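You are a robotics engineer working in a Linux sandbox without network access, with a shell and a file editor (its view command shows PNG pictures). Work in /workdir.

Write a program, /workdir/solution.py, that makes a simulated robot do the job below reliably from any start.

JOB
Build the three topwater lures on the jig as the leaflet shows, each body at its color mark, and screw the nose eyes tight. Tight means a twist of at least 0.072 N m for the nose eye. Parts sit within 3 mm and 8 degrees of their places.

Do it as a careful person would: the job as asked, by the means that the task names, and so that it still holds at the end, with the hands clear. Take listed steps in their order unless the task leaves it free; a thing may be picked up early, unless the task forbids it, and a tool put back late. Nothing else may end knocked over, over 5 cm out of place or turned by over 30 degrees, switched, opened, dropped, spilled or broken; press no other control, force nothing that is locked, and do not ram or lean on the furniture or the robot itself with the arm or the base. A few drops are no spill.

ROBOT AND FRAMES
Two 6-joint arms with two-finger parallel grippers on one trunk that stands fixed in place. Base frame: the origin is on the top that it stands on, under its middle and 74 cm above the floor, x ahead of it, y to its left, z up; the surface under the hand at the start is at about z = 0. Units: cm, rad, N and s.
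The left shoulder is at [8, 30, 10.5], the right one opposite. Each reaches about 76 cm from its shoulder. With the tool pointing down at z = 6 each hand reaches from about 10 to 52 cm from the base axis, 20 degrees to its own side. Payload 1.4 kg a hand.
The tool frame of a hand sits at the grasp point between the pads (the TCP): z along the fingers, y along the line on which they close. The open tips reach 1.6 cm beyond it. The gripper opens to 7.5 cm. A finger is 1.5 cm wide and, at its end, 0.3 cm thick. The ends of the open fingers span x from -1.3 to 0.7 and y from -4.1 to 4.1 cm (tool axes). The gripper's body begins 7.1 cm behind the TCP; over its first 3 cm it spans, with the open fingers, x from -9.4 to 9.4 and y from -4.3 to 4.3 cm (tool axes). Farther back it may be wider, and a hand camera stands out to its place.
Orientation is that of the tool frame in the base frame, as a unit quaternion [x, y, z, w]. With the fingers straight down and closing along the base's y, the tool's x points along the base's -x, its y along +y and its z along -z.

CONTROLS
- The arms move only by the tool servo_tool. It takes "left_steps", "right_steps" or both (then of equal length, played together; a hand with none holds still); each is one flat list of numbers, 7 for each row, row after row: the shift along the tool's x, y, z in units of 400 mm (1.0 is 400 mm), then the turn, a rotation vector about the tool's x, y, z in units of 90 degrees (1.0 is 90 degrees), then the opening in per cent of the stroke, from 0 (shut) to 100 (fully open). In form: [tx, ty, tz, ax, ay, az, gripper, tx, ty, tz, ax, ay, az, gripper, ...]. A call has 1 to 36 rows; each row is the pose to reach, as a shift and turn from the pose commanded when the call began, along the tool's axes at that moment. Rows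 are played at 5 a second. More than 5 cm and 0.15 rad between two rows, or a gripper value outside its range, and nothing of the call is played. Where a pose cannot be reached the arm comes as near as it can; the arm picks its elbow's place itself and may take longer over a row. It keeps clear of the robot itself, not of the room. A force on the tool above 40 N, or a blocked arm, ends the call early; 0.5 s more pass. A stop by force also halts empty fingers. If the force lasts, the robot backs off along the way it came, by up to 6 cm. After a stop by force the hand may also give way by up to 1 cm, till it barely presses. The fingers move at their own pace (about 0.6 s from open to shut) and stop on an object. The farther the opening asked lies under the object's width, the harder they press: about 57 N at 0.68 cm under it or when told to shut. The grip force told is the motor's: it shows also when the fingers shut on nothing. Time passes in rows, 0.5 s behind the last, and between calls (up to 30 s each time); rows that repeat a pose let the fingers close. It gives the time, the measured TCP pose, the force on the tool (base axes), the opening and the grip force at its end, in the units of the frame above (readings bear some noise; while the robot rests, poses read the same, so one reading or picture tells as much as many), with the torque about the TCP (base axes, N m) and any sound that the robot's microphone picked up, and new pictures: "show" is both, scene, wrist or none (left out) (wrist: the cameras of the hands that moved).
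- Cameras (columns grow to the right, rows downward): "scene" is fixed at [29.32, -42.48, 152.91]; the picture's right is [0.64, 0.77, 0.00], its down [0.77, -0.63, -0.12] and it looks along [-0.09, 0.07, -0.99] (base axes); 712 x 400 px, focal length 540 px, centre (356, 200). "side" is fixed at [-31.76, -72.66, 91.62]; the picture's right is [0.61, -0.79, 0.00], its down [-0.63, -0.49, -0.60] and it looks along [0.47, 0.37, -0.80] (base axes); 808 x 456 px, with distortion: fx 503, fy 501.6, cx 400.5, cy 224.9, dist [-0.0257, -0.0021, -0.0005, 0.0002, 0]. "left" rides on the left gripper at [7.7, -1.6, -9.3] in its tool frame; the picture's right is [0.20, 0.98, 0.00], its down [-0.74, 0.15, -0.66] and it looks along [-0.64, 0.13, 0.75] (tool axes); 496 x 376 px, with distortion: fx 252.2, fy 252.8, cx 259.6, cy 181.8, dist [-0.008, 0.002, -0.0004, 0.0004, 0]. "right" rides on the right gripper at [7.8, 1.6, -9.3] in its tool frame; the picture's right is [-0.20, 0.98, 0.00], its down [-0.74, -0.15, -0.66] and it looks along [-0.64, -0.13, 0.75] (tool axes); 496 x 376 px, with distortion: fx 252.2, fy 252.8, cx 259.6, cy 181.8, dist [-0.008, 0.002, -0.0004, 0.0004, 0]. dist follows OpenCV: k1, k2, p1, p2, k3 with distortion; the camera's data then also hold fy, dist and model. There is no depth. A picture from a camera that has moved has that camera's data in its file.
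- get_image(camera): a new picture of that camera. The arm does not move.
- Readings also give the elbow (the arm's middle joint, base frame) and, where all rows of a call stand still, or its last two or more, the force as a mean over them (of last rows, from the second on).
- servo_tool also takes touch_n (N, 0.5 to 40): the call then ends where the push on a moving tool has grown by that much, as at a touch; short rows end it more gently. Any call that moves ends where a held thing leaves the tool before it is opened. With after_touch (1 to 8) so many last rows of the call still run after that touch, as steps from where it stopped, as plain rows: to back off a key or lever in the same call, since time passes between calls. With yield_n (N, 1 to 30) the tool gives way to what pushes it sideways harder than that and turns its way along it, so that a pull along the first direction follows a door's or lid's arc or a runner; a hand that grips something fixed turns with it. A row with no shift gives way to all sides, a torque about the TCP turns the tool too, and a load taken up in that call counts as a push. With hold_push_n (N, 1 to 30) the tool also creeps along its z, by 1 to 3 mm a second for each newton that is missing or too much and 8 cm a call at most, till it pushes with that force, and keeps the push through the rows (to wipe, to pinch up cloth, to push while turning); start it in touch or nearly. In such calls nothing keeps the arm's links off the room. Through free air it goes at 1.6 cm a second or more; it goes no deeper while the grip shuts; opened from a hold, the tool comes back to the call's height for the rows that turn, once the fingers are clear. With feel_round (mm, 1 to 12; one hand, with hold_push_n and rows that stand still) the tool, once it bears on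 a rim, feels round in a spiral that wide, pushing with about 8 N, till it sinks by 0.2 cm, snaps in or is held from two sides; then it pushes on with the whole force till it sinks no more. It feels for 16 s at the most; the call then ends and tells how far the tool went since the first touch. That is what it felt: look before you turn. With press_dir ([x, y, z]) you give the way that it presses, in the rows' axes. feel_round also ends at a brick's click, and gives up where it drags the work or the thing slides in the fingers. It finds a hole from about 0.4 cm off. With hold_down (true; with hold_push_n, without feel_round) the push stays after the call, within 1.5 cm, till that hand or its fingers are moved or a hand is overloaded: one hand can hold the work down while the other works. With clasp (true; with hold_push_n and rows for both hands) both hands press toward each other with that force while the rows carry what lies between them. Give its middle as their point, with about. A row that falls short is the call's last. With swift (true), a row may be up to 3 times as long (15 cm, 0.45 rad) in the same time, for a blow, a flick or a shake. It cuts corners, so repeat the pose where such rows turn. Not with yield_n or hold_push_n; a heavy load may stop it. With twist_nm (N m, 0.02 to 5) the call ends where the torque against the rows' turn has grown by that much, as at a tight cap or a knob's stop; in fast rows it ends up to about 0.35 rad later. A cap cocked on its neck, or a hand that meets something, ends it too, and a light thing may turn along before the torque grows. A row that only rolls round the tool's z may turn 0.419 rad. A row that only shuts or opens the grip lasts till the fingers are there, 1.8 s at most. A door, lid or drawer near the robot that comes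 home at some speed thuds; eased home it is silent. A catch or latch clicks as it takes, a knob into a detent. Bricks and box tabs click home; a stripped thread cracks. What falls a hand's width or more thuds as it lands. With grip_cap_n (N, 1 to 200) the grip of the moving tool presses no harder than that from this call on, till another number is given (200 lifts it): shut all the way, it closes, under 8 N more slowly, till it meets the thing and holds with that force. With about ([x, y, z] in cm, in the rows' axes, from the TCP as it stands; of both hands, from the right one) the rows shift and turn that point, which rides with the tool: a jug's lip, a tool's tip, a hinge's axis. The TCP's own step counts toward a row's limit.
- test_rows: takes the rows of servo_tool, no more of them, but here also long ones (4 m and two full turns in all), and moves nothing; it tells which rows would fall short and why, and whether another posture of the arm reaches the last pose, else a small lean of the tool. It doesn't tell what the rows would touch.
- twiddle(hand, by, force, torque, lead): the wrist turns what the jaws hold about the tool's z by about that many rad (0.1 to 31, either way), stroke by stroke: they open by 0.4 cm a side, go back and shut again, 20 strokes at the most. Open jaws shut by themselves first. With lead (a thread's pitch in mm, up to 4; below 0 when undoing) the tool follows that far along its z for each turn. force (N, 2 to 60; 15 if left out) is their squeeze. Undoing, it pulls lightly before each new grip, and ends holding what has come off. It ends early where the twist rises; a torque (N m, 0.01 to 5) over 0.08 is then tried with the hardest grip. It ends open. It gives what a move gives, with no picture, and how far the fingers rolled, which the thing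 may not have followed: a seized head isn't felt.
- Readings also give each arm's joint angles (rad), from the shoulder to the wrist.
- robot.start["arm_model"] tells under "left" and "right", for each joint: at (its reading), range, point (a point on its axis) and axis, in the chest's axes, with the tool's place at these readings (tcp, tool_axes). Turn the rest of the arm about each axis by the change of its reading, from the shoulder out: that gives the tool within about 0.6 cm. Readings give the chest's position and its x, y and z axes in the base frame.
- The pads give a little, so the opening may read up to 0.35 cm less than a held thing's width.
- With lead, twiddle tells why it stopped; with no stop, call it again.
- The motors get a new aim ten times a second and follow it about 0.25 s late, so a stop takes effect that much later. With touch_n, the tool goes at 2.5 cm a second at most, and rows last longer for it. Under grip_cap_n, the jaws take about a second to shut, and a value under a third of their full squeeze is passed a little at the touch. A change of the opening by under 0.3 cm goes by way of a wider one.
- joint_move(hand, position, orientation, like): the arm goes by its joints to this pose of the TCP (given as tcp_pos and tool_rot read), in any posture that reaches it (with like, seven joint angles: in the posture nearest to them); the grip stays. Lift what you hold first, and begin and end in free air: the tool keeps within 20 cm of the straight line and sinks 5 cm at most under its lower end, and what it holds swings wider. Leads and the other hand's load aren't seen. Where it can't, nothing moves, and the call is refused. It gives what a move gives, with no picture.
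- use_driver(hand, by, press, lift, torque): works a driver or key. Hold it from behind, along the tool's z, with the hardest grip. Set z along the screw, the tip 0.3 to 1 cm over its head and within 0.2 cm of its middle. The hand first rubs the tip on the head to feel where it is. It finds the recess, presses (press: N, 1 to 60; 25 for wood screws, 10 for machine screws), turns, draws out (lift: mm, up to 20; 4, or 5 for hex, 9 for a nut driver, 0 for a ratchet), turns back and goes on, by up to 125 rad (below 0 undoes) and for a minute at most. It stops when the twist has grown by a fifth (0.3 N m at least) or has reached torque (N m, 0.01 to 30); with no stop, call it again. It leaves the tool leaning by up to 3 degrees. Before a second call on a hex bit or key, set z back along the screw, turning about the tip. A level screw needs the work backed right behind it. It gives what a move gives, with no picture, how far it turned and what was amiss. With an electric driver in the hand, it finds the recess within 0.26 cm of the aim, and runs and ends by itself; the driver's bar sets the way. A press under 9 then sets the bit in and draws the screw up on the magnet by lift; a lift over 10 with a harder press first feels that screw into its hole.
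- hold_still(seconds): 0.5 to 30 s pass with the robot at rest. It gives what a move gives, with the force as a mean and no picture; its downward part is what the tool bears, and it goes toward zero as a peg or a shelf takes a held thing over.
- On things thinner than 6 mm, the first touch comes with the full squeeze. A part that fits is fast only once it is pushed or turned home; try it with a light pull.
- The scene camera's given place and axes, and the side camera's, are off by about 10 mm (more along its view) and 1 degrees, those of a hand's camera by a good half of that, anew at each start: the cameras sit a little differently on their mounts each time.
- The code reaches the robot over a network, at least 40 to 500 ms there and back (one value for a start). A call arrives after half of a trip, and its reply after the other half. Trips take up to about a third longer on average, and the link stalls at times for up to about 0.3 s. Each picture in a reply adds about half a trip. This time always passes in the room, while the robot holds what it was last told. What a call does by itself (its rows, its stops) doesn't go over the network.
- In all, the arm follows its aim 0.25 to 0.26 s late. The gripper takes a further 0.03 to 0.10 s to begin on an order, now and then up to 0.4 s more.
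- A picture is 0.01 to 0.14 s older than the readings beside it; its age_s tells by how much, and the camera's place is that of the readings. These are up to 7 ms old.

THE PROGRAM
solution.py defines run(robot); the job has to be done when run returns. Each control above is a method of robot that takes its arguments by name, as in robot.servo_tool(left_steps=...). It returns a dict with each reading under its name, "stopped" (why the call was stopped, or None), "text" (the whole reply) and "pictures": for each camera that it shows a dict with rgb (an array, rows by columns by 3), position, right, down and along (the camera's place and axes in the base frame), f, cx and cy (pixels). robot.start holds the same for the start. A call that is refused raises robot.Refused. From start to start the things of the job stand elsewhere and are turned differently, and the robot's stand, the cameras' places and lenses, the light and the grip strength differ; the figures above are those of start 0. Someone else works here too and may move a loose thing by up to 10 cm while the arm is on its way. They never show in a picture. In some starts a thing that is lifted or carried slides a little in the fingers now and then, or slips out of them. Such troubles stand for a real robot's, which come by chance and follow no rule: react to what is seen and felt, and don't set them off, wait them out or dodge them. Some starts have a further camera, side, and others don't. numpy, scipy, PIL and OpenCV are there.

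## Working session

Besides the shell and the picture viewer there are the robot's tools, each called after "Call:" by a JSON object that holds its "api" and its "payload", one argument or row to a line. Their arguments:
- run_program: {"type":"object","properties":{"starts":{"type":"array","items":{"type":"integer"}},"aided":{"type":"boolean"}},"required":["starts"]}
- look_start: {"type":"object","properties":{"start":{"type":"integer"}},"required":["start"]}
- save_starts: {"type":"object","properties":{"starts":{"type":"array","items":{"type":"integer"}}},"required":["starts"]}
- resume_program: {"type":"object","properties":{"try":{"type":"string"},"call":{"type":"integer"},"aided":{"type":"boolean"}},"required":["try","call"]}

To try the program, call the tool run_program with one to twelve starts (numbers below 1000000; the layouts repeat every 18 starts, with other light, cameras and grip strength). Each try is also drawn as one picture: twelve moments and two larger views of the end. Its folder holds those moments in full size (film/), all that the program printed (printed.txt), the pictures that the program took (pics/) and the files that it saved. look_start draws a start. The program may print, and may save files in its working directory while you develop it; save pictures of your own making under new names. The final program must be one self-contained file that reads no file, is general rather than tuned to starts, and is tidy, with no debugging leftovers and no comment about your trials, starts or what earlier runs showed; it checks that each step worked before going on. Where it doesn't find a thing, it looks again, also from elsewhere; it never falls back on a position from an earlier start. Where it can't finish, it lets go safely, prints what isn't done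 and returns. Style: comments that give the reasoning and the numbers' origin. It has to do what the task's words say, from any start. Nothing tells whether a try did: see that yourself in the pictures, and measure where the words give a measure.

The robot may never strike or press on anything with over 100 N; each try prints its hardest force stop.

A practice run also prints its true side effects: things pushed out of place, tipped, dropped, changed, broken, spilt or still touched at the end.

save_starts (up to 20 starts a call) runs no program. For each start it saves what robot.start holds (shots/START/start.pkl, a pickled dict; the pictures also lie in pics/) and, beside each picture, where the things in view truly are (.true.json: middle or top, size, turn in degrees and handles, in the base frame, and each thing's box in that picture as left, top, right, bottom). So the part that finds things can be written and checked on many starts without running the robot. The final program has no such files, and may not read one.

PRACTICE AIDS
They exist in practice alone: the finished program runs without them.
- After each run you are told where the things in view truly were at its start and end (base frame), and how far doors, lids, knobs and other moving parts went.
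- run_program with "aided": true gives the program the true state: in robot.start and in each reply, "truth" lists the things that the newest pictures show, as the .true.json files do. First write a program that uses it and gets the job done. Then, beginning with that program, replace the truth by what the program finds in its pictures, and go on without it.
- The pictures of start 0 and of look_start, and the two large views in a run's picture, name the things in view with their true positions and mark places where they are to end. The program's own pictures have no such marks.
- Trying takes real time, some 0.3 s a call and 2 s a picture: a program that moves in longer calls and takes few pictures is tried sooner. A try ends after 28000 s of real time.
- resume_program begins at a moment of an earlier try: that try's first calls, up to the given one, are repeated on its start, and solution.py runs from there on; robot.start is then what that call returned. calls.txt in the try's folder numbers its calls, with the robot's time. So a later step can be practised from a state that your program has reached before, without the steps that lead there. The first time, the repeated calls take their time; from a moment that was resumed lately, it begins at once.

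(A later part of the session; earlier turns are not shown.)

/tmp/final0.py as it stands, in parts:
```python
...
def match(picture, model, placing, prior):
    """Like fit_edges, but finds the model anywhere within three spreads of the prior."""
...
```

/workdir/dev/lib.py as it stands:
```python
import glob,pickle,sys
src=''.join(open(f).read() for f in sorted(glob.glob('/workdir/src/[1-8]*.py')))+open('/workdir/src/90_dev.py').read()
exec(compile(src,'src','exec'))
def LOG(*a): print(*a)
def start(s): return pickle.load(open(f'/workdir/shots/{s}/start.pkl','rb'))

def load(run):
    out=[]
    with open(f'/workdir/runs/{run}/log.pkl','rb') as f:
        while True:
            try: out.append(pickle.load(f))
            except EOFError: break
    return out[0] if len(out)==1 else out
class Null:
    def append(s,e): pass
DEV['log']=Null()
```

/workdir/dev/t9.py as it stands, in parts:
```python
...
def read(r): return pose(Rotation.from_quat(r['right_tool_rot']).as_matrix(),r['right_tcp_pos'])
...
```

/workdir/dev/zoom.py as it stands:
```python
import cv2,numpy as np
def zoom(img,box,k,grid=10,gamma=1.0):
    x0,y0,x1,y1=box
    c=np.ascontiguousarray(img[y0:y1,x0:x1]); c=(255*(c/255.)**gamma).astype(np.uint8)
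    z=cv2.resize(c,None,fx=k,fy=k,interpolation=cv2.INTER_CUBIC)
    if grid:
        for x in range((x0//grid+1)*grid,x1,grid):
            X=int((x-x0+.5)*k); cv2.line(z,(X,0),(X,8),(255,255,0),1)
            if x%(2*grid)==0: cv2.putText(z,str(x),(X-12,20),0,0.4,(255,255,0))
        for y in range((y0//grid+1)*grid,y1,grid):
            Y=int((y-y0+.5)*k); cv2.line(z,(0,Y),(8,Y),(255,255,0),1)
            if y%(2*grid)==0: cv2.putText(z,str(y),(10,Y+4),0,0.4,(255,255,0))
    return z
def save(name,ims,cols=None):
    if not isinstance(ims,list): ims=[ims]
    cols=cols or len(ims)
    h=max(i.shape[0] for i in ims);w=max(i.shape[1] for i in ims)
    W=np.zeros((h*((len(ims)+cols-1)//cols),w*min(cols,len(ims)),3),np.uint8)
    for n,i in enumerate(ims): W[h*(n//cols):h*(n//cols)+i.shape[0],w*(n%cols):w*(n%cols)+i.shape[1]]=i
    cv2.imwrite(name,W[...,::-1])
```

```bash
cd /workdir && cat src/35_scene.py src/40_arm.py src/60_plan.py
```

```text
def find_from_above(picture, name, parts, allowed):
    """Rough place (x, y, yaw) of a block in the fixed camera's picture, among the places allowed(x, y, yaw).

    The bare block is slid over a top view of the table; its best matches are then tried with the parts
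    on them, which tell the two boards, and the sides of a board, apart.
    """
    step, pad = 0.5, 30
    x, y = np.meshgrid(np.arange(-25, 85, step), np.arange(-105, 45, step), indexing="ij")
    uv = picture.project(apply(inv(picture.told), np.stack([x, y, 0 * x + BLOCKS[name][2]], -1)))
    gx, gy = np.gradient(cv2.GaussianBlur(picture.sample(uv), (0, 0), 1.0), axis=(0, 1))
    x, y = x[pad:-pad, pad:-pad], y[pad:-pad, pad:-pad]
    edges, tints = block_edges(name, 150 * UP, None)
    yaws = np.radians(np.arange(0, 360, 4))
    score = np.zeros((len(yaws),) + x.shape, np.float32)
    for layer, yaw in zip(score, yaws):
        drops = {}
        for (point, _, out), tint in zip(turned(edges, spin(yaw)), tints):
            key = (*out, *tint)
            if key not in drops:
                drops[key] = np.clip(-(gx * out[0] + gy * out[1]) @ tint, 0, 12)
            i, j = np.round(point[:2] / step).astype(int) + pad
            layer += drops[key][i:i + x.shape[0], j:j + x.shape[1]]
        layer *= allowed(x, y, yaw)
    best = (0, None)
    nudges = np.stack(np.meshgrid(*[np.linspace(-1.2, 1.2, 9)] * 2, [0]), -1).reshape(-1, 1, 3)
    for _ in range(10):
        k, i, j = np.unravel_index(score.argmax(), score.shape)
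        if score[k, i, j] <= 0:
            break
        score[np.abs(wrap(yaws - yaws[k])) < 0.5, max(i - 10, 0):i + 10, max(j - 10, 0):j + 10] = 0
        for yaw in yaws[k] + np.radians([-3, -1.5, 0, 1.5, 3]):
            T = shift(x[i, j], y[i, j]) @ spin(yaw)
            edges, tints = block_edges(name, apply(inv(T), picture.told[:3, 3]), parts)
            n = picture.normals(turned(edges, inv(picture.told) @ T))[1]
            uv = picture.project(apply(inv(picture.told), apply(T, edges[:, 0]) + nudges))
            support = picture.support(uv, n, tints, 1.0) / len(edges)
            if support.max() > best[0]:
                best = (support.max(), np.r_[T[:2, 3] + nudges[support.argmax(), 0, :2], yaw])
    LOG("above", name, best)  # DEV
    return best[1]


# ---------------------------------------------------------------- the arm

class Chain:
    """Kinematics of the right arm as its motors read it."""
    MOVING = [0, 1, 3, 4, 5, 6]     # the third entry of the readings is a joint without travel

    def __init__(self, start):
        model, chest = start["arm_model"]["right"], np.array(start["chest position"])
        self.rest = np.array(model["at"])[self.MOVING]
        self.limits = np.array(model["range"])[self.MOVING]
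        self.limits[2, 0] = 0.55    # the arm is straight at 0.24; near there a small move swings the joints widely
        self.points = np.array(model["point"])[self.MOVING] + chest
        self.axes = np.array([unit(a) for a in np.array(model["axis"])[self.MOVING]])
        self.tool = pose(Rotation.from_matrix(np.array(model["tool_axes"]).T).as_matrix(), model["tcp"] + chest)

    def forward(self, q):
        """Tool pose and Jacobian."""
        R, t = np.eye(3), np.zeros(3)
        points, axes = np.empty((6, 3)), np.empty((6, 3))
        for i in range(6):
            points[i], axes[i] = R @ self.points[i] + t, R @ self.axes[i]
            R = R @ rotm(self.axes[i] * (q[i] - self.rest[i]))
            t = points[i] - R @ self.points[i]
        T = pose(R, t) @ self.tool
        return T, np.vstack([np.cross(axes, T[:3, 3] - points).T, axes.T])

    def polar(self, p):
        """Distance and bearing of a point from the first joint."""
        x, y = p[:2] - self.points[0, :2]
        return np.hypot(x, y), np.arctan2(y, x)

    def inverse(self, T, q=None):
        """Joint angles for a pose, or None."""
        if q is None:
            q = np.r_[self.polar(T[:3, 3])[1], 0.3, 1.5, 1.2, np.pi / 2, 0]
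            q[5] = self.axes[5, 2] * wrap(heading(T) + np.pi - q[0])
        scale = np.r_[1, 1, 1, 20, 20, 20]      # 1 rad counts as 20 cm
        for _ in range(40):
            now, J = self.forward(q)
            miss = np.r_[T[:3, 3] - now[:3, 3], rotv(T @ inv(now))] * scale
            if np.abs(miss).max() < 1e-3:
                return q
            J = J * scale[:, None]
            step = np.linalg.solve(J.T @ J + 0.01 * np.eye(6), J.T @ miss)
            q = q + step * min(1, 0.4 / np.abs(step).max())
        return None

    def room(self, q):
        """How far the joints are from their limits."""
        return -1.0 if q is None else np.minimum(q - self.limits[:, 0], self.limits[:, 1] - q).min()


class Survey:
    """Kalman filter over what the motors do not tell and over the places of the three blocks.

    The true tool pose is modelled as: stand * chain(angles + offsets + sag) * tool * rest, where rest
    takes up what the other terms miss near the present posture.
    """
    OFFSET, SAG, TOOL, STAND, REST = slice(0, 6), slice(6, 12), slice(12, 18), slice(18, 21), slice(21, 27)
    BLOCK = dict(jig=slice(27, 30), tall=slice(30, 33), small=slice(33, 36))
    REST_SPREAD = np.r_[[0.06] * 3, [0.004] * 3]

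    def __init__(self, chain):
        self.chain = chain
        self.x = np.zeros(36)
        self.x[self.STAND] = -0.45, 0, -0.02    # the stand bows under the arm's weight
        self.cov = np.diag(np.r_[1e-4, 0.025, 0.025, 0.025, 0.025, 0.06, [0.02] * 6, [0.2] * 3, [0.015] * 3,
                                 0.4, 0.012, 0.012, self.REST_SPREAD, [1] * 9] ** 2)
        self.last = np.eye(4)

    def tool(self, q, x=None):
        x = self.x if x is None else x
        lever = self.chain.forward(q)[1][2] / 40    # of a weight at the tool, in units of 40 cm
        bent = self.chain.forward(q + x[self.OFFSET] + x[self.SAG] * lever)[0]
        return motion(np.r_[0, 0, x[self.STAND], 0]) @ bent @ motion(x[self.TOOL]) @ motion(x[self.REST])

    def angles(self, T, q=None):
        """Motor angles at which the tool truly is at T, or None."""
        q = self.chain.inverse(T, q)
        for _ in range(3):
            if q is not None:
                q = self.chain.inverse(self.chain.forward(q)[0] @ inv(self.tool(q)) @ T, q)
        return q

    def block(self, name, x=None):
        bx, by, yaw = (self.x if x is None else x)[self.BLOCK[name]]
        return shift(bx, by) @ spin(yaw)

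    def reset(self, name, place, spread):
        k = self.BLOCK[name]
        self.x[k] = place
        self.cov[k, :] = self.cov[:, k] = 0
        self.cov[k, k] = np.diag(np.square(spread))

    def loosen(self, name, slack):
        """A block may have slid by about slack, and turned so that its corners move as much."""
        k = self.BLOCK[name]
        self.cov[k, k] += np.diag(np.square([slack, slack, slack / 14]))

    def moved_to(self, q):
        """What was learnt about the last posture fades over some 15 cm or 0.75 rad."""
        here = self.chain.forward(q)[0]
        way = six(inv(self.last) @ here)
        keep = np.exp(-(0.3 + norm(way[:3]) + 20 * norm(way[3:])) / 15)
        self.last, k = here, self.REST
        self.x[k] *= keep
        self.cov[k, :] *= keep
        self.cov[:, k] *= keep
        self.cov[k, k] += np.diag(self.REST_SPREAD ** 2 * (1 - keep ** 2))

    def expect(self, name, q):
        """Pose of a block in the tool frame, with the Jacobian of a small motion ahead of that pose."""
        def seen(e):
            return inv(self.tool(q, self.x + e)) @ self.block(name, self.x + e)
        T = seen(0)
        return T, slopes(lambda e: six(seen(e) @ inv(T)), len(self.x))[1]

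    def learn(self, J, d, information):
        """Takes in a fit that moved the expected pose by d under the prior J cov J'."""
        prior = J @ self.cov @ J.T
        gain = self.cov @ J.T @ inv(prior)
        self.x += gain @ d
        self.cov -= gain @ (prior - inv(inv(prior) + information)) @ gain.T
        self.cov = (self.cov + self.cov.T) / 2


class Stuck(Exception):
    """A step did not work out."""


class Moved(Stuck):
    """A block is not where it was; the argument is its name."""


class Missing(Stuck):
    """A part is not in its place, so that trying again is of no use."""


class Arm:
    """The right arm with its camera. It is moved in motor angles, so that each joint's friction can be allowed for."""
    # From the readings of slow moves (rad): a joint can rest up to PLAY from its aim, and trails it by LAG.
    PLAY = np.array([0.006, 0.018, 0.02, 0.014, 0.013, 0.012])
    LAG = np.array([0.0035, 0.008, 0.0095, 0.0085, 0.0075, 0.0065])

    def __init__(self, robot):
        self.robot = robot
        self.chain = Chain(robot.start)
        self.survey = Survey(self.chain)
        self.mount = CAMERA
        self.note(robot.start)
        # Rows count from the robot's own aim. It is known exactly only after a move by the joints.
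        self.aim, self.aim_known, self.opening = self.q, False, 7.5

    def note(self, reply):
        read = pose(Rotation.from_quat(reply["right_tool_rot"]).as_matrix(), reply["right_tcp_pos"])
        if "right" in reply.get("pictures", {}):
            self.picture = Picture(reply["pictures"]["right"])
            read = self.picture.told @ inv(CAMERA)      # the same reading with one more digit
        self.q = self.chain.inverse(read, np.array(reply["right_joint angles"])[Chain.MOVING])
        self.width = reply["right_width"]
        self.twist = np.dot(reply["right_moment"], UP)

    @property
    def pose(self):
        return self.survey.tool(self.q)

    def call(self, control, **arguments):
        try:
            reply = control(**arguments)
        except self.robot.Refused as refusal:
            raise Stuck(f"a move was refused: {refusal}")
        self.note(reply)
        if reply["stopped"] or "out of reach" in reply["text"]:
            self.aim, self.aim_known = self.q, False
            raise Stuck(reply["stopped"] or "the arm fell short")

    def play(self, aims, opening=None, look=False, **options):
        """Plays a list of aims, five a second, with one opening for all or one for each."""
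        openings = np.broadcast_to(self.opening if opening is None else opening, len(aims))
        self.opening = openings[-1]
        aims = np.clip(aims, self.chain.limits[:, 0] + 0.003, self.chain.limits[:, 1] - 0.003)
        scale = np.r_[[40] * 3, [np.pi / 2] * 3]
        for k in range(0, len(aims), 36):
            back = inv(self.chain.forward(self.aim)[0])
            rows = [np.r_[six(back @ self.chain.forward(q)[0]) / scale, min(width / 0.075, 100)]
                    for q, width in zip(aims[k:k + 36], openings[k:])]
            self.call(self.robot.servo_tool, right_steps=np.ravel(rows).tolist(),
                      show="wrist" if look and k + 36 >= len(aims) else "none", **options)
            self.aim = aims[k + len(rows) - 1]

    def angles(self, T, near):
        q = self.survey.angles(T, near)
        if self.chain.room(q) < -0.015:     # within a joint's play of its limit it comes near enough
            raise Stuck("a pose is out of reach")
        return q

    def go(self, *poses, settle=False, **options):
        """Goes along straight lines, by up to 3 cm and 0.12 rad a row."""
        path = [self.aim]
        for T in poses:
            A, B = (self.chain.forward(q)[0] for q in (path[-1], self.angles(T, path[-1])))
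            way = six(inv(A) @ B)
            n = int(max(norm(way[:3]) / 3, norm(way[3:]) / 0.12)) + 1
            for i in range(1, n + 1):
                path.append(self.chain.inverse(between(A, B, i / n), path[-1]))
                if self.chain.room(path[-1]) < -0.015:
                    raise Stuck("a way is out of reach")
        end = path[-1]
        if settle:      # a dying wobble leaves each joint in the middle of its play
            path += [end + f * self.PLAY for f in (1, -1, 0.7, -0.7, 0.4, -0.4)]
        self.play(path[1:] + [end], **options)

    def jump(self, T):
        """Goes by the joints; for free air only."""
        q = self.angles(T, self.q)
        told = self.chain.forward(q)[0]
        self.call(self.robot.joint_move, hand="right", position=told[:3, 3].tolist(),
                  orientation=Rotation.from_matrix(told[:3, :3]).as_quat().tolist())
        self.aim, self.aim_known = q, True

    def creep(self, T, step=0.4, **options):
        """A short move in which each joint's aim leads it by its lag. Pressing on something gives about 10 N a cm."""
        miss, lead = self.angles(T, self.q) - self.q, self.aim - self.q
        pulling = lead * np.sign(miss) > 0.6 * self.LAG
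        lead = np.where(pulling, np.clip(lead, -2 * self.LAG, 2 * self.LAG), np.sign(miss) * self.LAG)
        lead = np.where(np.abs(miss) < 0.0012, 0.7 * np.clip(self.aim - self.q, -self.LAG, self.LAG), lead)
        way = six(inv(self.pose) @ T)
        n = int(max(norm(way[:3]) / step, norm(way[3:]) / 0.05)) + 1
        self.play([self.q + lead + miss * i / n for i in range(1, n + 1)], **options)

    def fine(self, T, point, tolerance, tries=3):
        """Creeps till a point of the tool frame is within tolerance of where T has it."""
        for _ in range(tries):
            if norm(apply(T, point) - apply(self.pose, point)) > tolerance:
                self.creep(T)

    def trace(self, poses, **options):
        """Follows a list of close poses, one a row, each joint's aim leading it by its lag."""
        q, lead, aims = self.q, np.clip(self.aim - self.q, -self.LAG, self.LAG), []
        for T in poses:
            new = self.angles(T, q)
            lead = np.where(np.abs(new - q) > (0.0008 if aims else 0.003), np.sign(new - q) * self.LAG, lead)
            q = new
            aims.append(q + lead)
        self.play(aims, **options)

    def grip(self, opening, **options):
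        """Works the fingers. The aim is first put where the joints are, since the jolt would shake them toward it.

        That takes a row of its own: only a row that does nothing else waits for the fingers.
        """
        self.play([self.q] * 3, [self.opening, opening, opening], **options)

# ---------------------------------------------------------------- where the hand may go

class Planner:
    """Keeps the hand clear of the parts and of the robot, and chooses grasps."""

    def __init__(self, arm, parts):
        self.arm, self.parts, self.survey, self.chain = arm, parts, arm.survey, arm.chain

    def world(self, part):
        return self.survey.block(part.host) @ part.place

    @staticmethod
    def balls(part):
        """Balls (centre, radius) that fill a part, in its frame."""
        z = np.arange(-TAIL if part.kind == "shaft" else 0, part.height + 0.01, 0.5)
        radius = np.where(z <= part.shape.height, part.shape.radius(z), 0.75 if part.kind == "eye" else ROD)
        out = [[0, 0, h, r] for h, r in zip(z, radius)]
        if part.kind == "propeller":
            out += [[x, 0, 0.5, 0.5] for x in (-1.9, -1.1, 1.1, 1.9)]
        return np.array(out, float)

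    def obstacles(self, skip=()):
        out = [[[0, 0, z, 5.5 if z < 7 else 3] for z in range(0, 50, 3)]]       # the mast
        for part in self.parts:
            if part.host in BLOCKS and part not in skip:
                balls = self.balls(part)
                out.append(np.c_[apply(self.world(part), balls[:, :3]), balls[:, 3]])
        return np.concatenate(out)

    def clearance(self, T, width, obstacles):
        """Gaps from the obstacles to the fingers and to the gripper's body, at least."""
        local = apply(inv(T), obstacles[:, :3])
        gaps = [((local @ hull[:, :3].T + hull[:, 3]).max(1) - obstacles[:, 3]).min()
                for hull in finger_hulls(width) + [BODY]]
        return min(gaps[:4]), gaps[4]

    def reachable(self, T):
        """Room in rad to the joints' limits; below zero also where the camera would meet the shoulder."""
        q = self.survey.angles(T)
        room = self.chain.room(q)
        if room > 0:
            # test_rows refuses poses with the camera within about 6.5 cm of the shoulder.
            shoulder = apply(shift(*self.chain.points[0]) @ spin(q[0] - self.chain.rest[0]),
                             self.chain.points[1] - self.chain.points[0])
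            room = min(room, (norm(apply(T, CAMERA[:3, 3]) - shoulder) - 7.6) / 10)
        return room

    def margin(self, T, width, obstacles):
        """How comfortable a pose is: 1 is enough, below 0 it is out of reach or touches something."""
        fingers, body = self.clearance(T, width, obstacles)
        gaps = min(fingers / 0.8, body / 1.0)
        return gaps if gaps < 0 else min(gaps, self.reachable(T) / 0.05)

    def at(self, r, bearing, z, yaw):
        """The least pitched pose at this place, or else nearer, that is well in reach.

        The wrist's limit lets an upright hand get only some 16 cm high; a pitched one gets higher and farther.
        """
        for radius in np.arange(r, 13, -3):
            p = np.r_[self.chain.points[0, :2] + radius * np.array([np.cos(bearing), np.sin(bearing)]), z]
            for pitch in deg([0, 5, 10, 14, 18, 22, 26, 30, 35]):
                if self.reachable(pointing_down(p, yaw, pitch)) > 0.05:
                    return pointing_down(p, yaw, pitch)
        raise Stuck("a place is out of reach")

    def cruise(self):
        """Height at which the fingertips and the held part pass 1.5 cm over all the parts."""
        hang = max([FINGERTIP] + [norm(apply(p.place, self.balls(p)[0, :3])) for p in self.parts if p.host == "hand"])
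        return max(self.world(p)[2, 3] + p.height for p in self.parts if p.host in BLOCKS) + hang + 1.5

    def lifted(self, T, height):
        """T moved straight up toward a height, as far as it stays in reach."""
        for z in np.arange(height - T[2, 3], 0.5, -1.0):
            if self.reachable(shift(z=z) @ T) > 0.03:
                return shift(z=z) @ T
        return T

    def way_up(self, T):
        """Poses that lead from T straight up and then in to where the hand can swing round."""
        height = self.cruise()
        r, bearing = self.chain.polar(T[:3, 3])
        yaw = bearing + np.clip(wrap(heading(T) + np.pi - bearing), -0.5, 0.5)
        way = [self.lifted(T, height), self.at(max(r, 17), bearing, height, yaw)]
        # Tall things such as the leaflet stand beyond the work, so the hand swings within 28 cm.
        return way + ([self.at(28, bearing, height, yaw)] if r > 30 else [])

    def travel(self, T, **options):
        """Goes to T over all the parts; both ends must be free above."""
        arm = self.arm
        up, down = self.way_up(arm.pose), self.way_up(T)
        if not arm.aim_known:
            arm.go(*up)
            arm.jump(up[-1])
            up = up[-1:]
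        qa, qb = self.survey.angles(up[-1]), self.survey.angles(down[-1])
        n = int(np.abs(qb - qa).max() / 0.3) + 1
        arm.go(*up, *[self.survey.tool(qa + (qb - qa) * i / n) for i in range(1, n)], *down[::-1], T, **options)

    def grasp(self, part, goal, style):
        """Chooses how to take a part so that it can also be put on at goal, the pose of its foot.

        Returns the tool's pose in the part's frame and the turn about the part's axis at the goal.
        """
        here, obstacles = self.world(part), self.obstacles(skip=[part])
        best = (-9, None, None)

        def yaws(T, turns):
            return [a for a in turns if abs(wrap(heading(T) + a - self.chain.polar(T[:3, 3])[1])) < 1.75]

        def rate(T, grip, lifts):
            tools = [shift(z=z) @ T @ grip for z in lifts]
            aside = abs(wrap(heading(tools[0]) + np.pi - self.chain.polar(T[:3, 3])[1]))
            return min(1, *(self.margin(tool, style.opening, obstacles) for tool in tools)) - 0.1 * aside

        circle = deg(np.arange(0, 360, 10))
        sides = deg(np.r_[style.sides, np.add(style.sides, 180)])
        for pitch in deg(style.pitches):
            grips = {a: pointing_down(UP * style.height, a, pitch) for a in np.r_[circle, sides]}
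            taking = {a: rate(here, grips[a], (0, style.lift)) for a in yaws(here, sides)}
            if max(taking.values(), default=-1) < 0:
                continue
            putting = {b: rate(goal, grips[b], style.travel) for b in yaws(goal, circle)}
            for a, first in taking.items():
                for b, second in putting.items():
                    if part.kind == "shaft" and abs(wrap(b - a, np.pi)) > 0.01:     # the tail eye must meet the slot
                        continue
                    score = min(first, second) + 0.2 * max(first, second) - 0.5 * pitch
                    if score > best[0]:
                        best = (score, grips[a], b - a)
            if best[0] > 0.8:
                break
        LOG("grasp", part.kind, part.tint, round(best[0], 2), best[1] is not None and np.degrees([np.arccos(-best[1][2, 2]), wrap(heading(here @ best[1]) + np.pi), wrap(heading(goal @ best[1]) + best[2] + np.pi)]).round())  # DEV
        if best[0] < -0.1:
            raise Stuck(f"no way to take the {part.kind}")
        return best[1:]
```

```bash
cd /workdir && grep -H -o "RECOVER.*" runs/02*_*/log.txt | cut -c1-150 | head; cat > dev/mv.py <<'E'
from lib import *
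import collections
for d in sorted(glob.glob('runs/01[789]_*')+glob.glob('runs/022_*')):
    L=load(d[5:]);pos=collections.defaultdict(list)
    for e in L:
        r=e[2] if e[0]=='start' else e[3] if e[0] not in('draw','held','stand') else None
        if not r or not r.get('truth'): continue
        names=[t['name'] for t in r['truth']]
        for t in r['truth']:
            if not any(k in t['name'] for k in('shaft','propeller','bead','body','head','nose')) and names.count(t['name'])==1: pos[t['name']].append((e[1],t['centre']))
    s=[]
    for k,v in pos.items():
        P=np.array([p for _,p in v]);j=norm(np.diff(P,axis=0),axis=1)
        if len(j) and j.max()>0.8: s.append((k,v[j.argmax()+1][0],round(j.max(),1)))
    print(d[5:],len(pos),s)
print(list(pos))
E
dev/py dev/mv.py
```

```text
runs/020_start66/log.txt:RECOVER Stuck('the eye is gripped too high or too low')
runs/022_start64/log.txt:RECOVER Stuck('the eye is gripped too high or too low')
runs/022_start66/log.txt:RECOVER Stuck('the eye is gripped too high or too low')
runs/022_start67/log.txt:RECOVER Stuck('stopped in row 23 (right hand): the held thing left the tool; the commanded pose is now the measured one')
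runs/022_start70/log.txt:RECOVER Stuck('the fingers shut to 0.0 cm, not on the head')
runs/022_start80/log.txt:RECOVER Stuck('the eye is gripped too high or too low')
017_start18 1 []
017_start19 2 []
017_start20 1 []
017_start21 1 []
017_start22 1 []
017_start23 1 []
017_start24 1 []
017_start25 1 []
017_start26 1 []
017_start32 1 []
017_start34 1 []
017_start35 1 []
018_start27 1 []
018_start28 1 []
018_start29 1 []
018_start30 1 []
018_start31 1 []
018_start33 1 []
018_start34 1 []
018_start39 1 []
018_start40 1 []
018_start41 1 []
018_start42 1 []
018_start43 1 []
019_start44 1 []
019_start45 1 []
019_start46 1 []
019_start47 1 []
019_start48 1 []
019_start49 1 []
019_start50 1 []
019_start51 1 []
019_start52 1 []
019_start53 1 []
019_start54 1 []
019_start55 1 []
022_start64 1 []
022_start66 1 []
022_start67 2 []
022_start70 1 []
022_start80 1 []
022_start85 1 []
['lure jig']
```

```bash
cd /workdir && grep -n -B22 -A22 "RECOVER" runs/022_start70/log.txt | cut -c1-220; grep -h -B3 "RECOVER Stuck('the eye" runs/02*/log.txt | grep "grip error"
```

```text
242-[279] grasp head yellow 0.92 [ 25. -24.   5.]
243-[282] block tall 110/117 slack 0.02 surprise 5.8 d [ 0.011 -0.159  0.072  0.002 -0.001  0.005]
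244-[283] block tall 104/130 slack 0.02 surprise 3.0 d [-0.047 -0.016 -0.027  0.002 -0.003  0.001]
245-[283] standing head yellow tall 43 48 [ 0.055  0.032  0.045 -0.001]
246-[289] block tall 78/107 slack 0.12 surprise 1.6 d [ 0.054 -0.005 -0.06  -0.002  0.002 -0.003]
247-[289] grip error [ 0.017 -0.017  0.099]
248-[289] held gripped head w 2.41 (array([ 4.77, -4.31, -0.  ]), 'yaw', 1, 'tilt', 0)
249-[291] block jig 197/249 slack 0.02 surprise 1.7 d [ 0.003 -0.057  0.032 -0.003 -0.001 -0.003]
250-[291] heldfit head 33 41 [ 0.023  0.027  0.071 -0.   ]
251-[291] held carried head w 2.41 (array([ 25.88, -18.46, -13.96]), 'yaw', -28, 'tilt', 0)
252-[295]   down 14.15 [0. 0.] [ 0.164  0.17  14.156] ([50.5, -45.3, 3.4], 0, 2.41)
253-[296]   down 13.89 [0. 0.] [-0.013  0.066 13.807] ([50.5, -45.3, 3.4], 0, 2.41)
254-[297]   down 13.63 [0. 0.] [-0.012 -0.027 13.635] ([50.5, -45.3, 3.4], 0, 2.41)
255-[298]   down 13.37 [0. 0.] [-0.009 -0.033 13.426] ([50.5, -45.3, 3.4], 0, 2.41)
256-[298] turn [ 27.5 -25.5] 10.62 10.52
257-[302] block jig 102/135 slack 0.0 surprise 1.6 d [-0.013  0.041  0.052  0.002 -0.001 -0.002]
258-[302] standing head yellow jig 30 48 [0.08  0.03  0.018 0.007]
259-[302] STEP ('head', 'black', 'orange') 659.3
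260-[302] grasp head black 0.68 [50. 21. -5.]
261-[305] block tall 27/34 slack 0.02 surprise 2.0 d [ 0.057 -0.089 -0.071  0.002  0.002  0.001]
262-[306] block tall 50/63 slack 0.02 surprise 1.5 d [-0.041  0.016  0.03   0.001 -0.002 -0.001]
263-[306] standing head black tall 34 48 [0.017 0.039 0.032 0.   ]
264:[312] RECOVER Stuck('the fingers shut to 0.0 cm, not on the head')
265-[313] grasp head black 0.68 [50. 21. -5.]
266-[314] block tall 6/36 slack 0.02 surprise 9.9 d [ 0.062  0.112  0.012 -0.004  0.001  0.003]
267-[314] block tall 23/27 slack 0.5 surprise 7.0 d [ 0.856 -0.266 -1.004  0.024 -0.     0.023]
268-[315] block tall 54/64 slack 0.02 surprise 8.0 d [-0.132  0.071  0.082 -0.001 -0.002 -0.   ]
269-[315] standing head black tall 39 48 [ 0.018  0.018  0.03  -0.   ]
270-[321] block tall 48/58 slack 0.12 surprise 1.2 d [-0.015 -0.003  0.071  0.002 -0.001 -0.   ]
271-[321] grip error [ 0.129 -0.014 -0.006]
272-[321] held gripped head w 2.31 (array([ 0.18,  0.4 , -0.  ]), 'yaw', -6, 'tilt', 0)
273-[323] block jig 77/110 slack 0.02 surprise 1.4 d [ 0.022  0.07   0.027  0.     0.001 -0.002]
274-[323] heldfit head 36 44 [ 0.014 -0.012 -0.003  0.   ]
275-[323] held carried head w 2.31 (array([ 0.02,  0.02, -0.07]), 'yaw', -5, 'tilt', 0)
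276-[329]   down 14.15 [0. 0.] [ 0.011 -0.015 14.101] ([30.7, -32.9, 17.1], 0, 2.31)
277-[330]   down 13.89 [0. 0.] [ 0.012  0.068 13.92 ] ([30.7, -32.9, 17.1], 0, 2.31)
278-[331]   down 13.63 [0. 0.] [ 0.053  0.04  13.479] ([30.7, -32.9, 17.1], 0, 2.31)
279-[331] turn [-27.5  29.5] 10.62 10.52
280-[335] block jig 156/242 slack 0.0 surprise 0.3 d [ 0.011 -0.01   0.014  0.001  0.001 -0.001]
281-[335] standing head black jig 34 48 [ 0.021  0.003 -0.008 -0.   ]
282-[335] STEP ('head', 'red', 'white') 733.8
283-[335] grasp head red 1.05 [ 10. -26. -15.]
284-[338] block tall 108/113 slack 0.02 surprise 1.8 d [-0.085  0.061  0.046  0.005  0.001  0.004]
285-[339] block tall 108/112 slack 0.02 surprise 7.2 d [ 0.012  0.101 -0.004  0.003 -0.    -0.003]
286-[339] standing head red tall 46 48 [ 0.038 -0.009  0.037  0.   ]
[443] grip error [0.152 0.007 0.213]
[474] grip error [0.203 0.051 0.443]
[363] grip error [0.163 0.033 0.217]
[425] grip error [0.071 0.055 0.289]
```

```bash
cd /workdir && cat dev/view.py; dev/py - <<'E'
from lib import *
L=load('022_start70')
for e in L:
    if e[0] not in('draw','held','stand','start') and 304<=e[1]<=322:
        o=e[3]; h=[t for t in o.get('truth') or [] if 'black' in t['name']]
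        print(e[1],e[0],o['right_tcp_pos'],o['right_width'],o['right_force'],o['right_joint angles'],[(t['centre'],t['yaw'],t['tilt']) for t in h] if o.get('pictures') else '')
E
dev/py dev/view.py 022_start70 3 1.0 - 305 306 312 313 315 321; grep -A12 "STEP ('head', 'black'" runs/020_start70/log.txt runs/019_start52/log.txt | cut -c1-200
```

```text
"""python3 dev/view.py run out cols scale [crop x0,y0,x1,y1|-] calls...  (pictures of those calls, with overlays, turned upright)"""
import sys,pickle,cv2,numpy as np
sys.path.insert(0,'dev')
from zoom import save
run,cols,k,crop=sys.argv[1],int(sys.argv[2]),float(sys.argv[3]),sys.argv[4]
from lib import load
L=load(run);ims=[]
pics={e[1]:(e[3] if e[0]!='start' else e[2]).get('pictures',{}) for e in L if e[0] not in('draw','held','stand')}
for a in sys.argv[5:] or [str(n) for n in pics if 'right' in pics[n]]:
    cam={'s':'scene','l':'left','d':'side'}.get(a[0],'right');n=int(a.strip('sldn'));im=pics[n][cam]['rgb']
    x0,y0,x1,y1=(0,0,im.shape[1],im.shape[0]) if crop=='-' else map(int,crop.split(','))
    z=cv2.resize(np.ascontiguousarray(im[y0:y1,x0:x1]),None,fx=k,fy=k,interpolation=cv2.INTER_CUBIC if k>1 else cv2.INTER_AREA)
    if cam=='right' and not a.endswith('n'):
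        for e in L:
            if e[0]=='draw' and e[1]==n:
                for p in e[3]:
                    if np.abs(p).max()<2000: cv2.circle(z,tuple(((p-[x0,y0]+.5)*k*16-8).astype(int)),12,(0,255,255),-1,cv2.LINE_AA,4)
    if cam in('right','left'): z=np.ascontiguousarray(z[::-1,::-1])
    cv2.putText(z,a,(3,14),0,.5,(255,255,0));ims.append(z)
save('pics/a.png',ims,cols)
304 joint_move [24.82, -26.85, 17.07] 4.2 [-2.6, 0.1, -2.1] [0.093, -0.204, 0.0, 1.815, 1.461, 1.592, 0.41] 
305 servo_tool [59.55, -54.54, 11.85] 4.2 [-4.5, 4.1, -2.4] [-0.565, 0.983, 0.0, 0.555, 0.993, 0.902, -0.735] [([59.5, -54.7, 3.4], 134.0, 0)]
306 servo_tool [59.5, -54.88, 7.41] 4.2 [2.5, -1.7, 0.0] [-0.572, 0.935, 0.0, 0.822, 0.778, 0.895, -0.74] [([59.5, -54.7, 3.4], 134.0, 0)]
307 servo_tool [59.39, -54.86, 4.2] 4.2 [0.3, -0.6, 1.9] [-0.574, 0.935, 0.0, 0.948, 0.656, 0.895, -0.744] 
308 servo_tool [59.72, -55.01, 4.21] 4.2 [6.1, -4.7, 2.2] [-0.572, 0.935, 0.0, 0.956, 0.628, 0.894, -0.742] 
309 servo_tool [59.42, -54.66, 3.66] 4.2 [-10.2, 8.7, -2.4] [-0.571, 0.937, 0.0, 0.967, 0.639, 0.894, -0.742] 
310 servo_tool [59.72, -55.09, 4.35] 4.2 [-5.4, 4.2, -1.1] [-0.574, 0.935, 0.0, 0.948, 0.634, 0.894, -0.742] 
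311 servo_tool [59.69, -55.08, 4.21] 4.2 [0.6, 0.2, 1.3] [-0.574, 0.937, 0.0, 0.949, 0.635, 0.894, -0.742] 
312 servo_tool [60.17, -54.93, 4.91] 0.0 [-1.9, 2.5, -0.6] [-0.571, 0.934, 0.0, 0.941, 0.623, 0.88, -0.742] [([58.5, -55.4, 3.4], 114.0, 0)]
313 servo_tool [60.24, -54.85, 5.0] 4.27 [-4.4, 3.6, -0.5] [-0.569, 0.935, 0.0, 0.939, 0.625, 0.88, -0.742] [([58.5, -55.4, 3.4], 114.0, 0)]
314 servo_tool [59.39, -54.7, 11.77] 4.27 [-7.3, 5.5, -2.4] [-0.569, 0.962, 0.0, 0.6, 0.963, 0.902, -0.731] [([58.5, -55.4, 3.4], 114.0, 0)]
315 servo_tool [58.12, -55.54, 6.97] 4.27 [2.3, -2.2, 0.2] [-0.595, 0.878, 0.0, 0.942, 0.716, 0.895, -0.731] [([58.5, -55.4, 3.4], 114.0, 0)]
316 servo_tool [58.49, -55.55, 4.73] 4.27 [-1.1, -0.2, 1.9] [-0.592, 0.888, 0.0, 1.021, 0.613, 0.897, -0.726] 
317 servo_tool [58.35, -55.5, 3.97] 4.27 [1.5, -1.1, 2.5] [-0.592, 0.888, 0.0, 1.049, 0.588, 0.899, -0.723] 
318 servo_tool [58.66, -55.78, 4.09] 4.27 [-3.3, 2.5, -1.0] [-0.593, 0.894, 0.0, 1.04, 0.578, 0.899, -0.731] 
319 servo_tool [58.42, -55.5, 3.92] 4.27 [7.9, -7.2, 1.4] [-0.592, 0.89, 0.0, 1.045, 0.588, 0.899, -0.719] 
320 servo_tool [58.46, -55.57, 3.91] 4.27 [7.5, -5.2, 0.7] [-0.593, 0.892, 0.0, 1.047, 0.585, 0.897, -0.731] 
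321 servo_tool [58.5, -55.61, 3.91] 2.31 [3.1, -2.5, 1.6] [-0.593, 0.892, 0.0, 1.047, 0.581, 0.895, -0.733] [([58.4, -55.4, 3.4], 125.0, 0)]
322 servo_tool [58.52, -55.59, 5.4] 2.31 [1.3, -0.5, -1.6] [-0.593, 0.89, 0.0, 0.988, 0.646, 0.895, -0.731] 
runs/020_start70/log.txt:[307] STEP ('head', 'black', 'orange') 653.9
runs/020_start70/log.txt-[307] grasp head black 0.68 [50. 21. -6.]
runs/020_start70/log.txt-[310] block tall 30/38 slack 0.02 surprise 2.3 d [ 0.07  -0.093 -0.072  0.002  0.002  0.002]
runs/020_start70/log.txt-[311] block tall 47/63 slack 0.02 surprise 4.9 d [-0.083  0.043  0.012  0.    -0.003 -0.001]
runs/020_start70/log.txt-[311] standing head black tall 36 48 [0.035 0.033 0.039 0.   ]
runs/020_start70/log.txt-[317] block tall 47/59 slack 0.12 surprise 1.1 d [ 0.037  0.085 -0.031  0.    -0.002  0.001]
runs/020_start70/log.txt-[317] grip error [ 0.109 -0.014  0.123]
runs/020_start70/log.txt-[317] held gripped head w 2.36 None
runs/020_start70/log.txt-[319] block jig 83/108 slack 0.02 surprise 1.4 d [ 0.038 -0.001 -0.003  0.002 -0.003  0.003]
runs/020_start70/log.txt-[319] heldfit head 31 45 [ 0.025 -0.024  0.032  0.   ]
runs/020_start70/log.txt-[319] held carried head w 2.36 None
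runs/020_start70/log.txt-[324]   down 14.15 [0. 0.] [ 0.118 -0.071 14.161]
runs/020_start70/log.txt-[325]   down 13.89 [0. 0.] [ 0.092  0.044 13.92 ]
--
runs/019_start52/log.txt:[336] STEP ('head', 'black', 'orange') 696.6
runs/019_start52/log.txt-[336] grasp head black 0.73 [45. 20. -6.]
runs/019_start52/log.txt-[339] block tall 57/62 slack 0.02 surprise 5.6 d [ 0.132 -0.152 -0.001  0.003  0.     0.002]
runs/019_start52/log.txt-[340] block tall 47/63 slack 0.02 surprise 56.0 d [-0.134  0.155  0.02  -0.004 -0.001 -0.001]
runs/019_start52/log.txt-[340] block tall 56/63 slack 0.5 surprise 2.0 d [-0.205  0.184  0.156 -0.003 -0.    -0.003]
runs/019_start52/log.txt-[340] standing head black tall 45 48 [0.022 0.05  0.036 0.005]
runs/019_start52/log.txt-[346] block tall 48/58 slack 0.12 surprise 1.4 d [-0.057 -0.099  0.015  0.001 -0.001  0.   ]
runs/019_start52/log.txt-[346] grip error [0.198 0.025 0.076]
runs/019_start52/log.txt-[346] held gripped head w 2.36 (array([0.01, 0.26, 0.  ]), 'yaw', 0, 'tilt', 0)
runs/019_start52/log.txt-[348] block jig 78/108 slack 0.02 surprise 1.9 d [ 0.061  0.029 -0.045  0.002 -0.003 -0.   ]
runs/019_start52/log.txt-[348] heldfit head 29 42 [ 0.007  0.021  0.01  -0.   ]
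runs/019_start52/log.txt-[348] held carried head w 2.36 (array([-0.15,  0.14, -0.05]), 'yaw', 1, 'tilt', 1)
runs/019_start52/log.txt-[355]   down 14.15 [0. 0.] [-0.003  0.039 14.223]
```

View /workdir/pics/a.png

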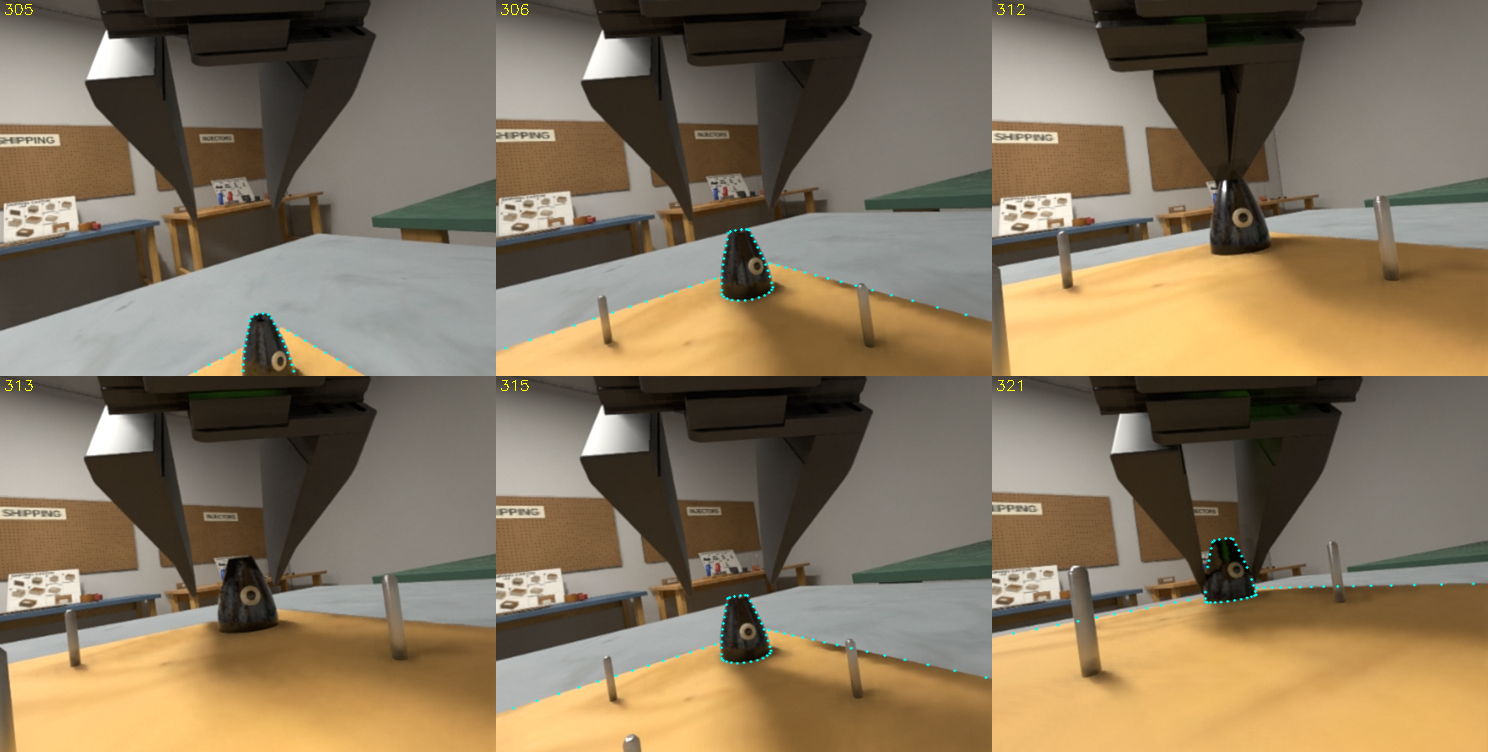

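```bash
cd /workdir && cat > dev/g2.py <<'E'
from lib import *
import re,collections
rows=collections.defaultdict(list)
for d in sorted(glob.glob('runs/02[02]_*')):
    txt=open(d+'/log.txt').read();L={e[1]:e for e in load(d[5:]) if e[0] not in('draw','held','stand','start')}
    kind=None;st=None
    for l in txt.split('\n'):
        m=re.match(r"\[(\d+)\] STEP \('(\w+)'",l)
        if m: kind=m[2]
        m=re.match(r"\[(\d+)\] standing",l)
        if m: st=int(m[1])
        m=re.match(r"\[(\d+)\] grip error \[(.*)\]",l)
        if m:
            n=int(m[1]);err=np.array(m[2].split(),float)
            z=[L[k][3]['right_tcp_pos'][2] for k in range(st+1,n+1)]
            rows[kind].append((d[5:],n,err,np.array(z)-z[-1]-err[2]))
for k,R in rows.items():
    E=np.array([r[2] for r in R]);pre=np.array([r[3][-2] for r in R])
    print(k,len(R),'err mean',E.mean(0),'sd',E.std(0),'max',abs(E).max(0),'pre z mean %.2f sd %.2f'%(pre.mean(),pre.std()),'calls',np.bincount([len(r[3]) for r in R]))
for r in rows['eye']:
    if abs(r[2][2])>0.15: print(r)
E
dev/py dev/g2.py
```

```text
shaft 54 err mean [0.005 0.002 0.012] sd [0.101 0.027 0.081] max [0.357 0.061 0.242] pre z mean -0.00 sd 0.08 calls [ 0  0  0 21  7  6 20]
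propeller 72 err mean [ 0.002  0.001 -0.001] sd [0.107 0.037 0.102] max [0.35  0.084 0.29 ] pre z mean -0.01 sd 0.09 calls [ 0  0  0 21  8  5 38]
bead 54 err mean [ 0.021 -0.004  0.013] sd [0.075 0.041 0.075] max [0.21  0.076 0.189] pre z mean -0.02 sd 0.07 calls [ 0  0  0 25  5  7 17]
body 54 err mean [0.013 0.001 0.02 ] sd [0.107 0.053 0.078] max [0.319 0.123 0.252] pre z mean -0.02 sd 0.07 calls [ 0  0  0 15 10 12 17]
head 52 err mean [0.007 0.014 0.045] sd [0.086 0.028 0.059] max [0.267 0.061 0.155] pre z mean -0.05 sd 0.06 calls [ 0  0  0 24  9  7 12]
eye 55 err mean [0.031 0.004 0.04 ] sd [0.077 0.034 0.099] max [0.266 0.094 0.443] pre z mean -0.04 sd 0.09 calls [ 0  0  0 18 11  7 19]
('020_start58', 425, array([-0.026, -0.019, -0.156]), array([ 0.356, -0.214,  0.116,  0.156]))
('020_start65', 338, array([ 0.016, -0.013,  0.165]), array([ 0.445, -0.115, -0.255, -0.115, -0.115, -0.165]))
('020_start66', 443, array([0.152, 0.007, 0.213]), array([ 0.247,  0.157, -0.133, -0.203, -0.163, -0.213]))
('022_start64', 474, array([0.203, 0.051, 0.443]), array([ 0.187, -0.373, -0.283,  0.357, -0.383, -0.443]))
('022_start66', 363, array([0.163, 0.033, 0.217]), array([ 0.313, -0.107, -0.307, -0.247, -0.237, -0.217]))
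('022_start80', 359, array([ 0.266, -0.02 ,  0.155]), array([ 0.375, -0.115, -0.025,  0.005, -0.155, -0.155]))
('022_start80', 425, array([0.071, 0.055, 0.289]), array([ 0.561, -0.109, -0.059,  0.021, -0.289, -0.289]))
```

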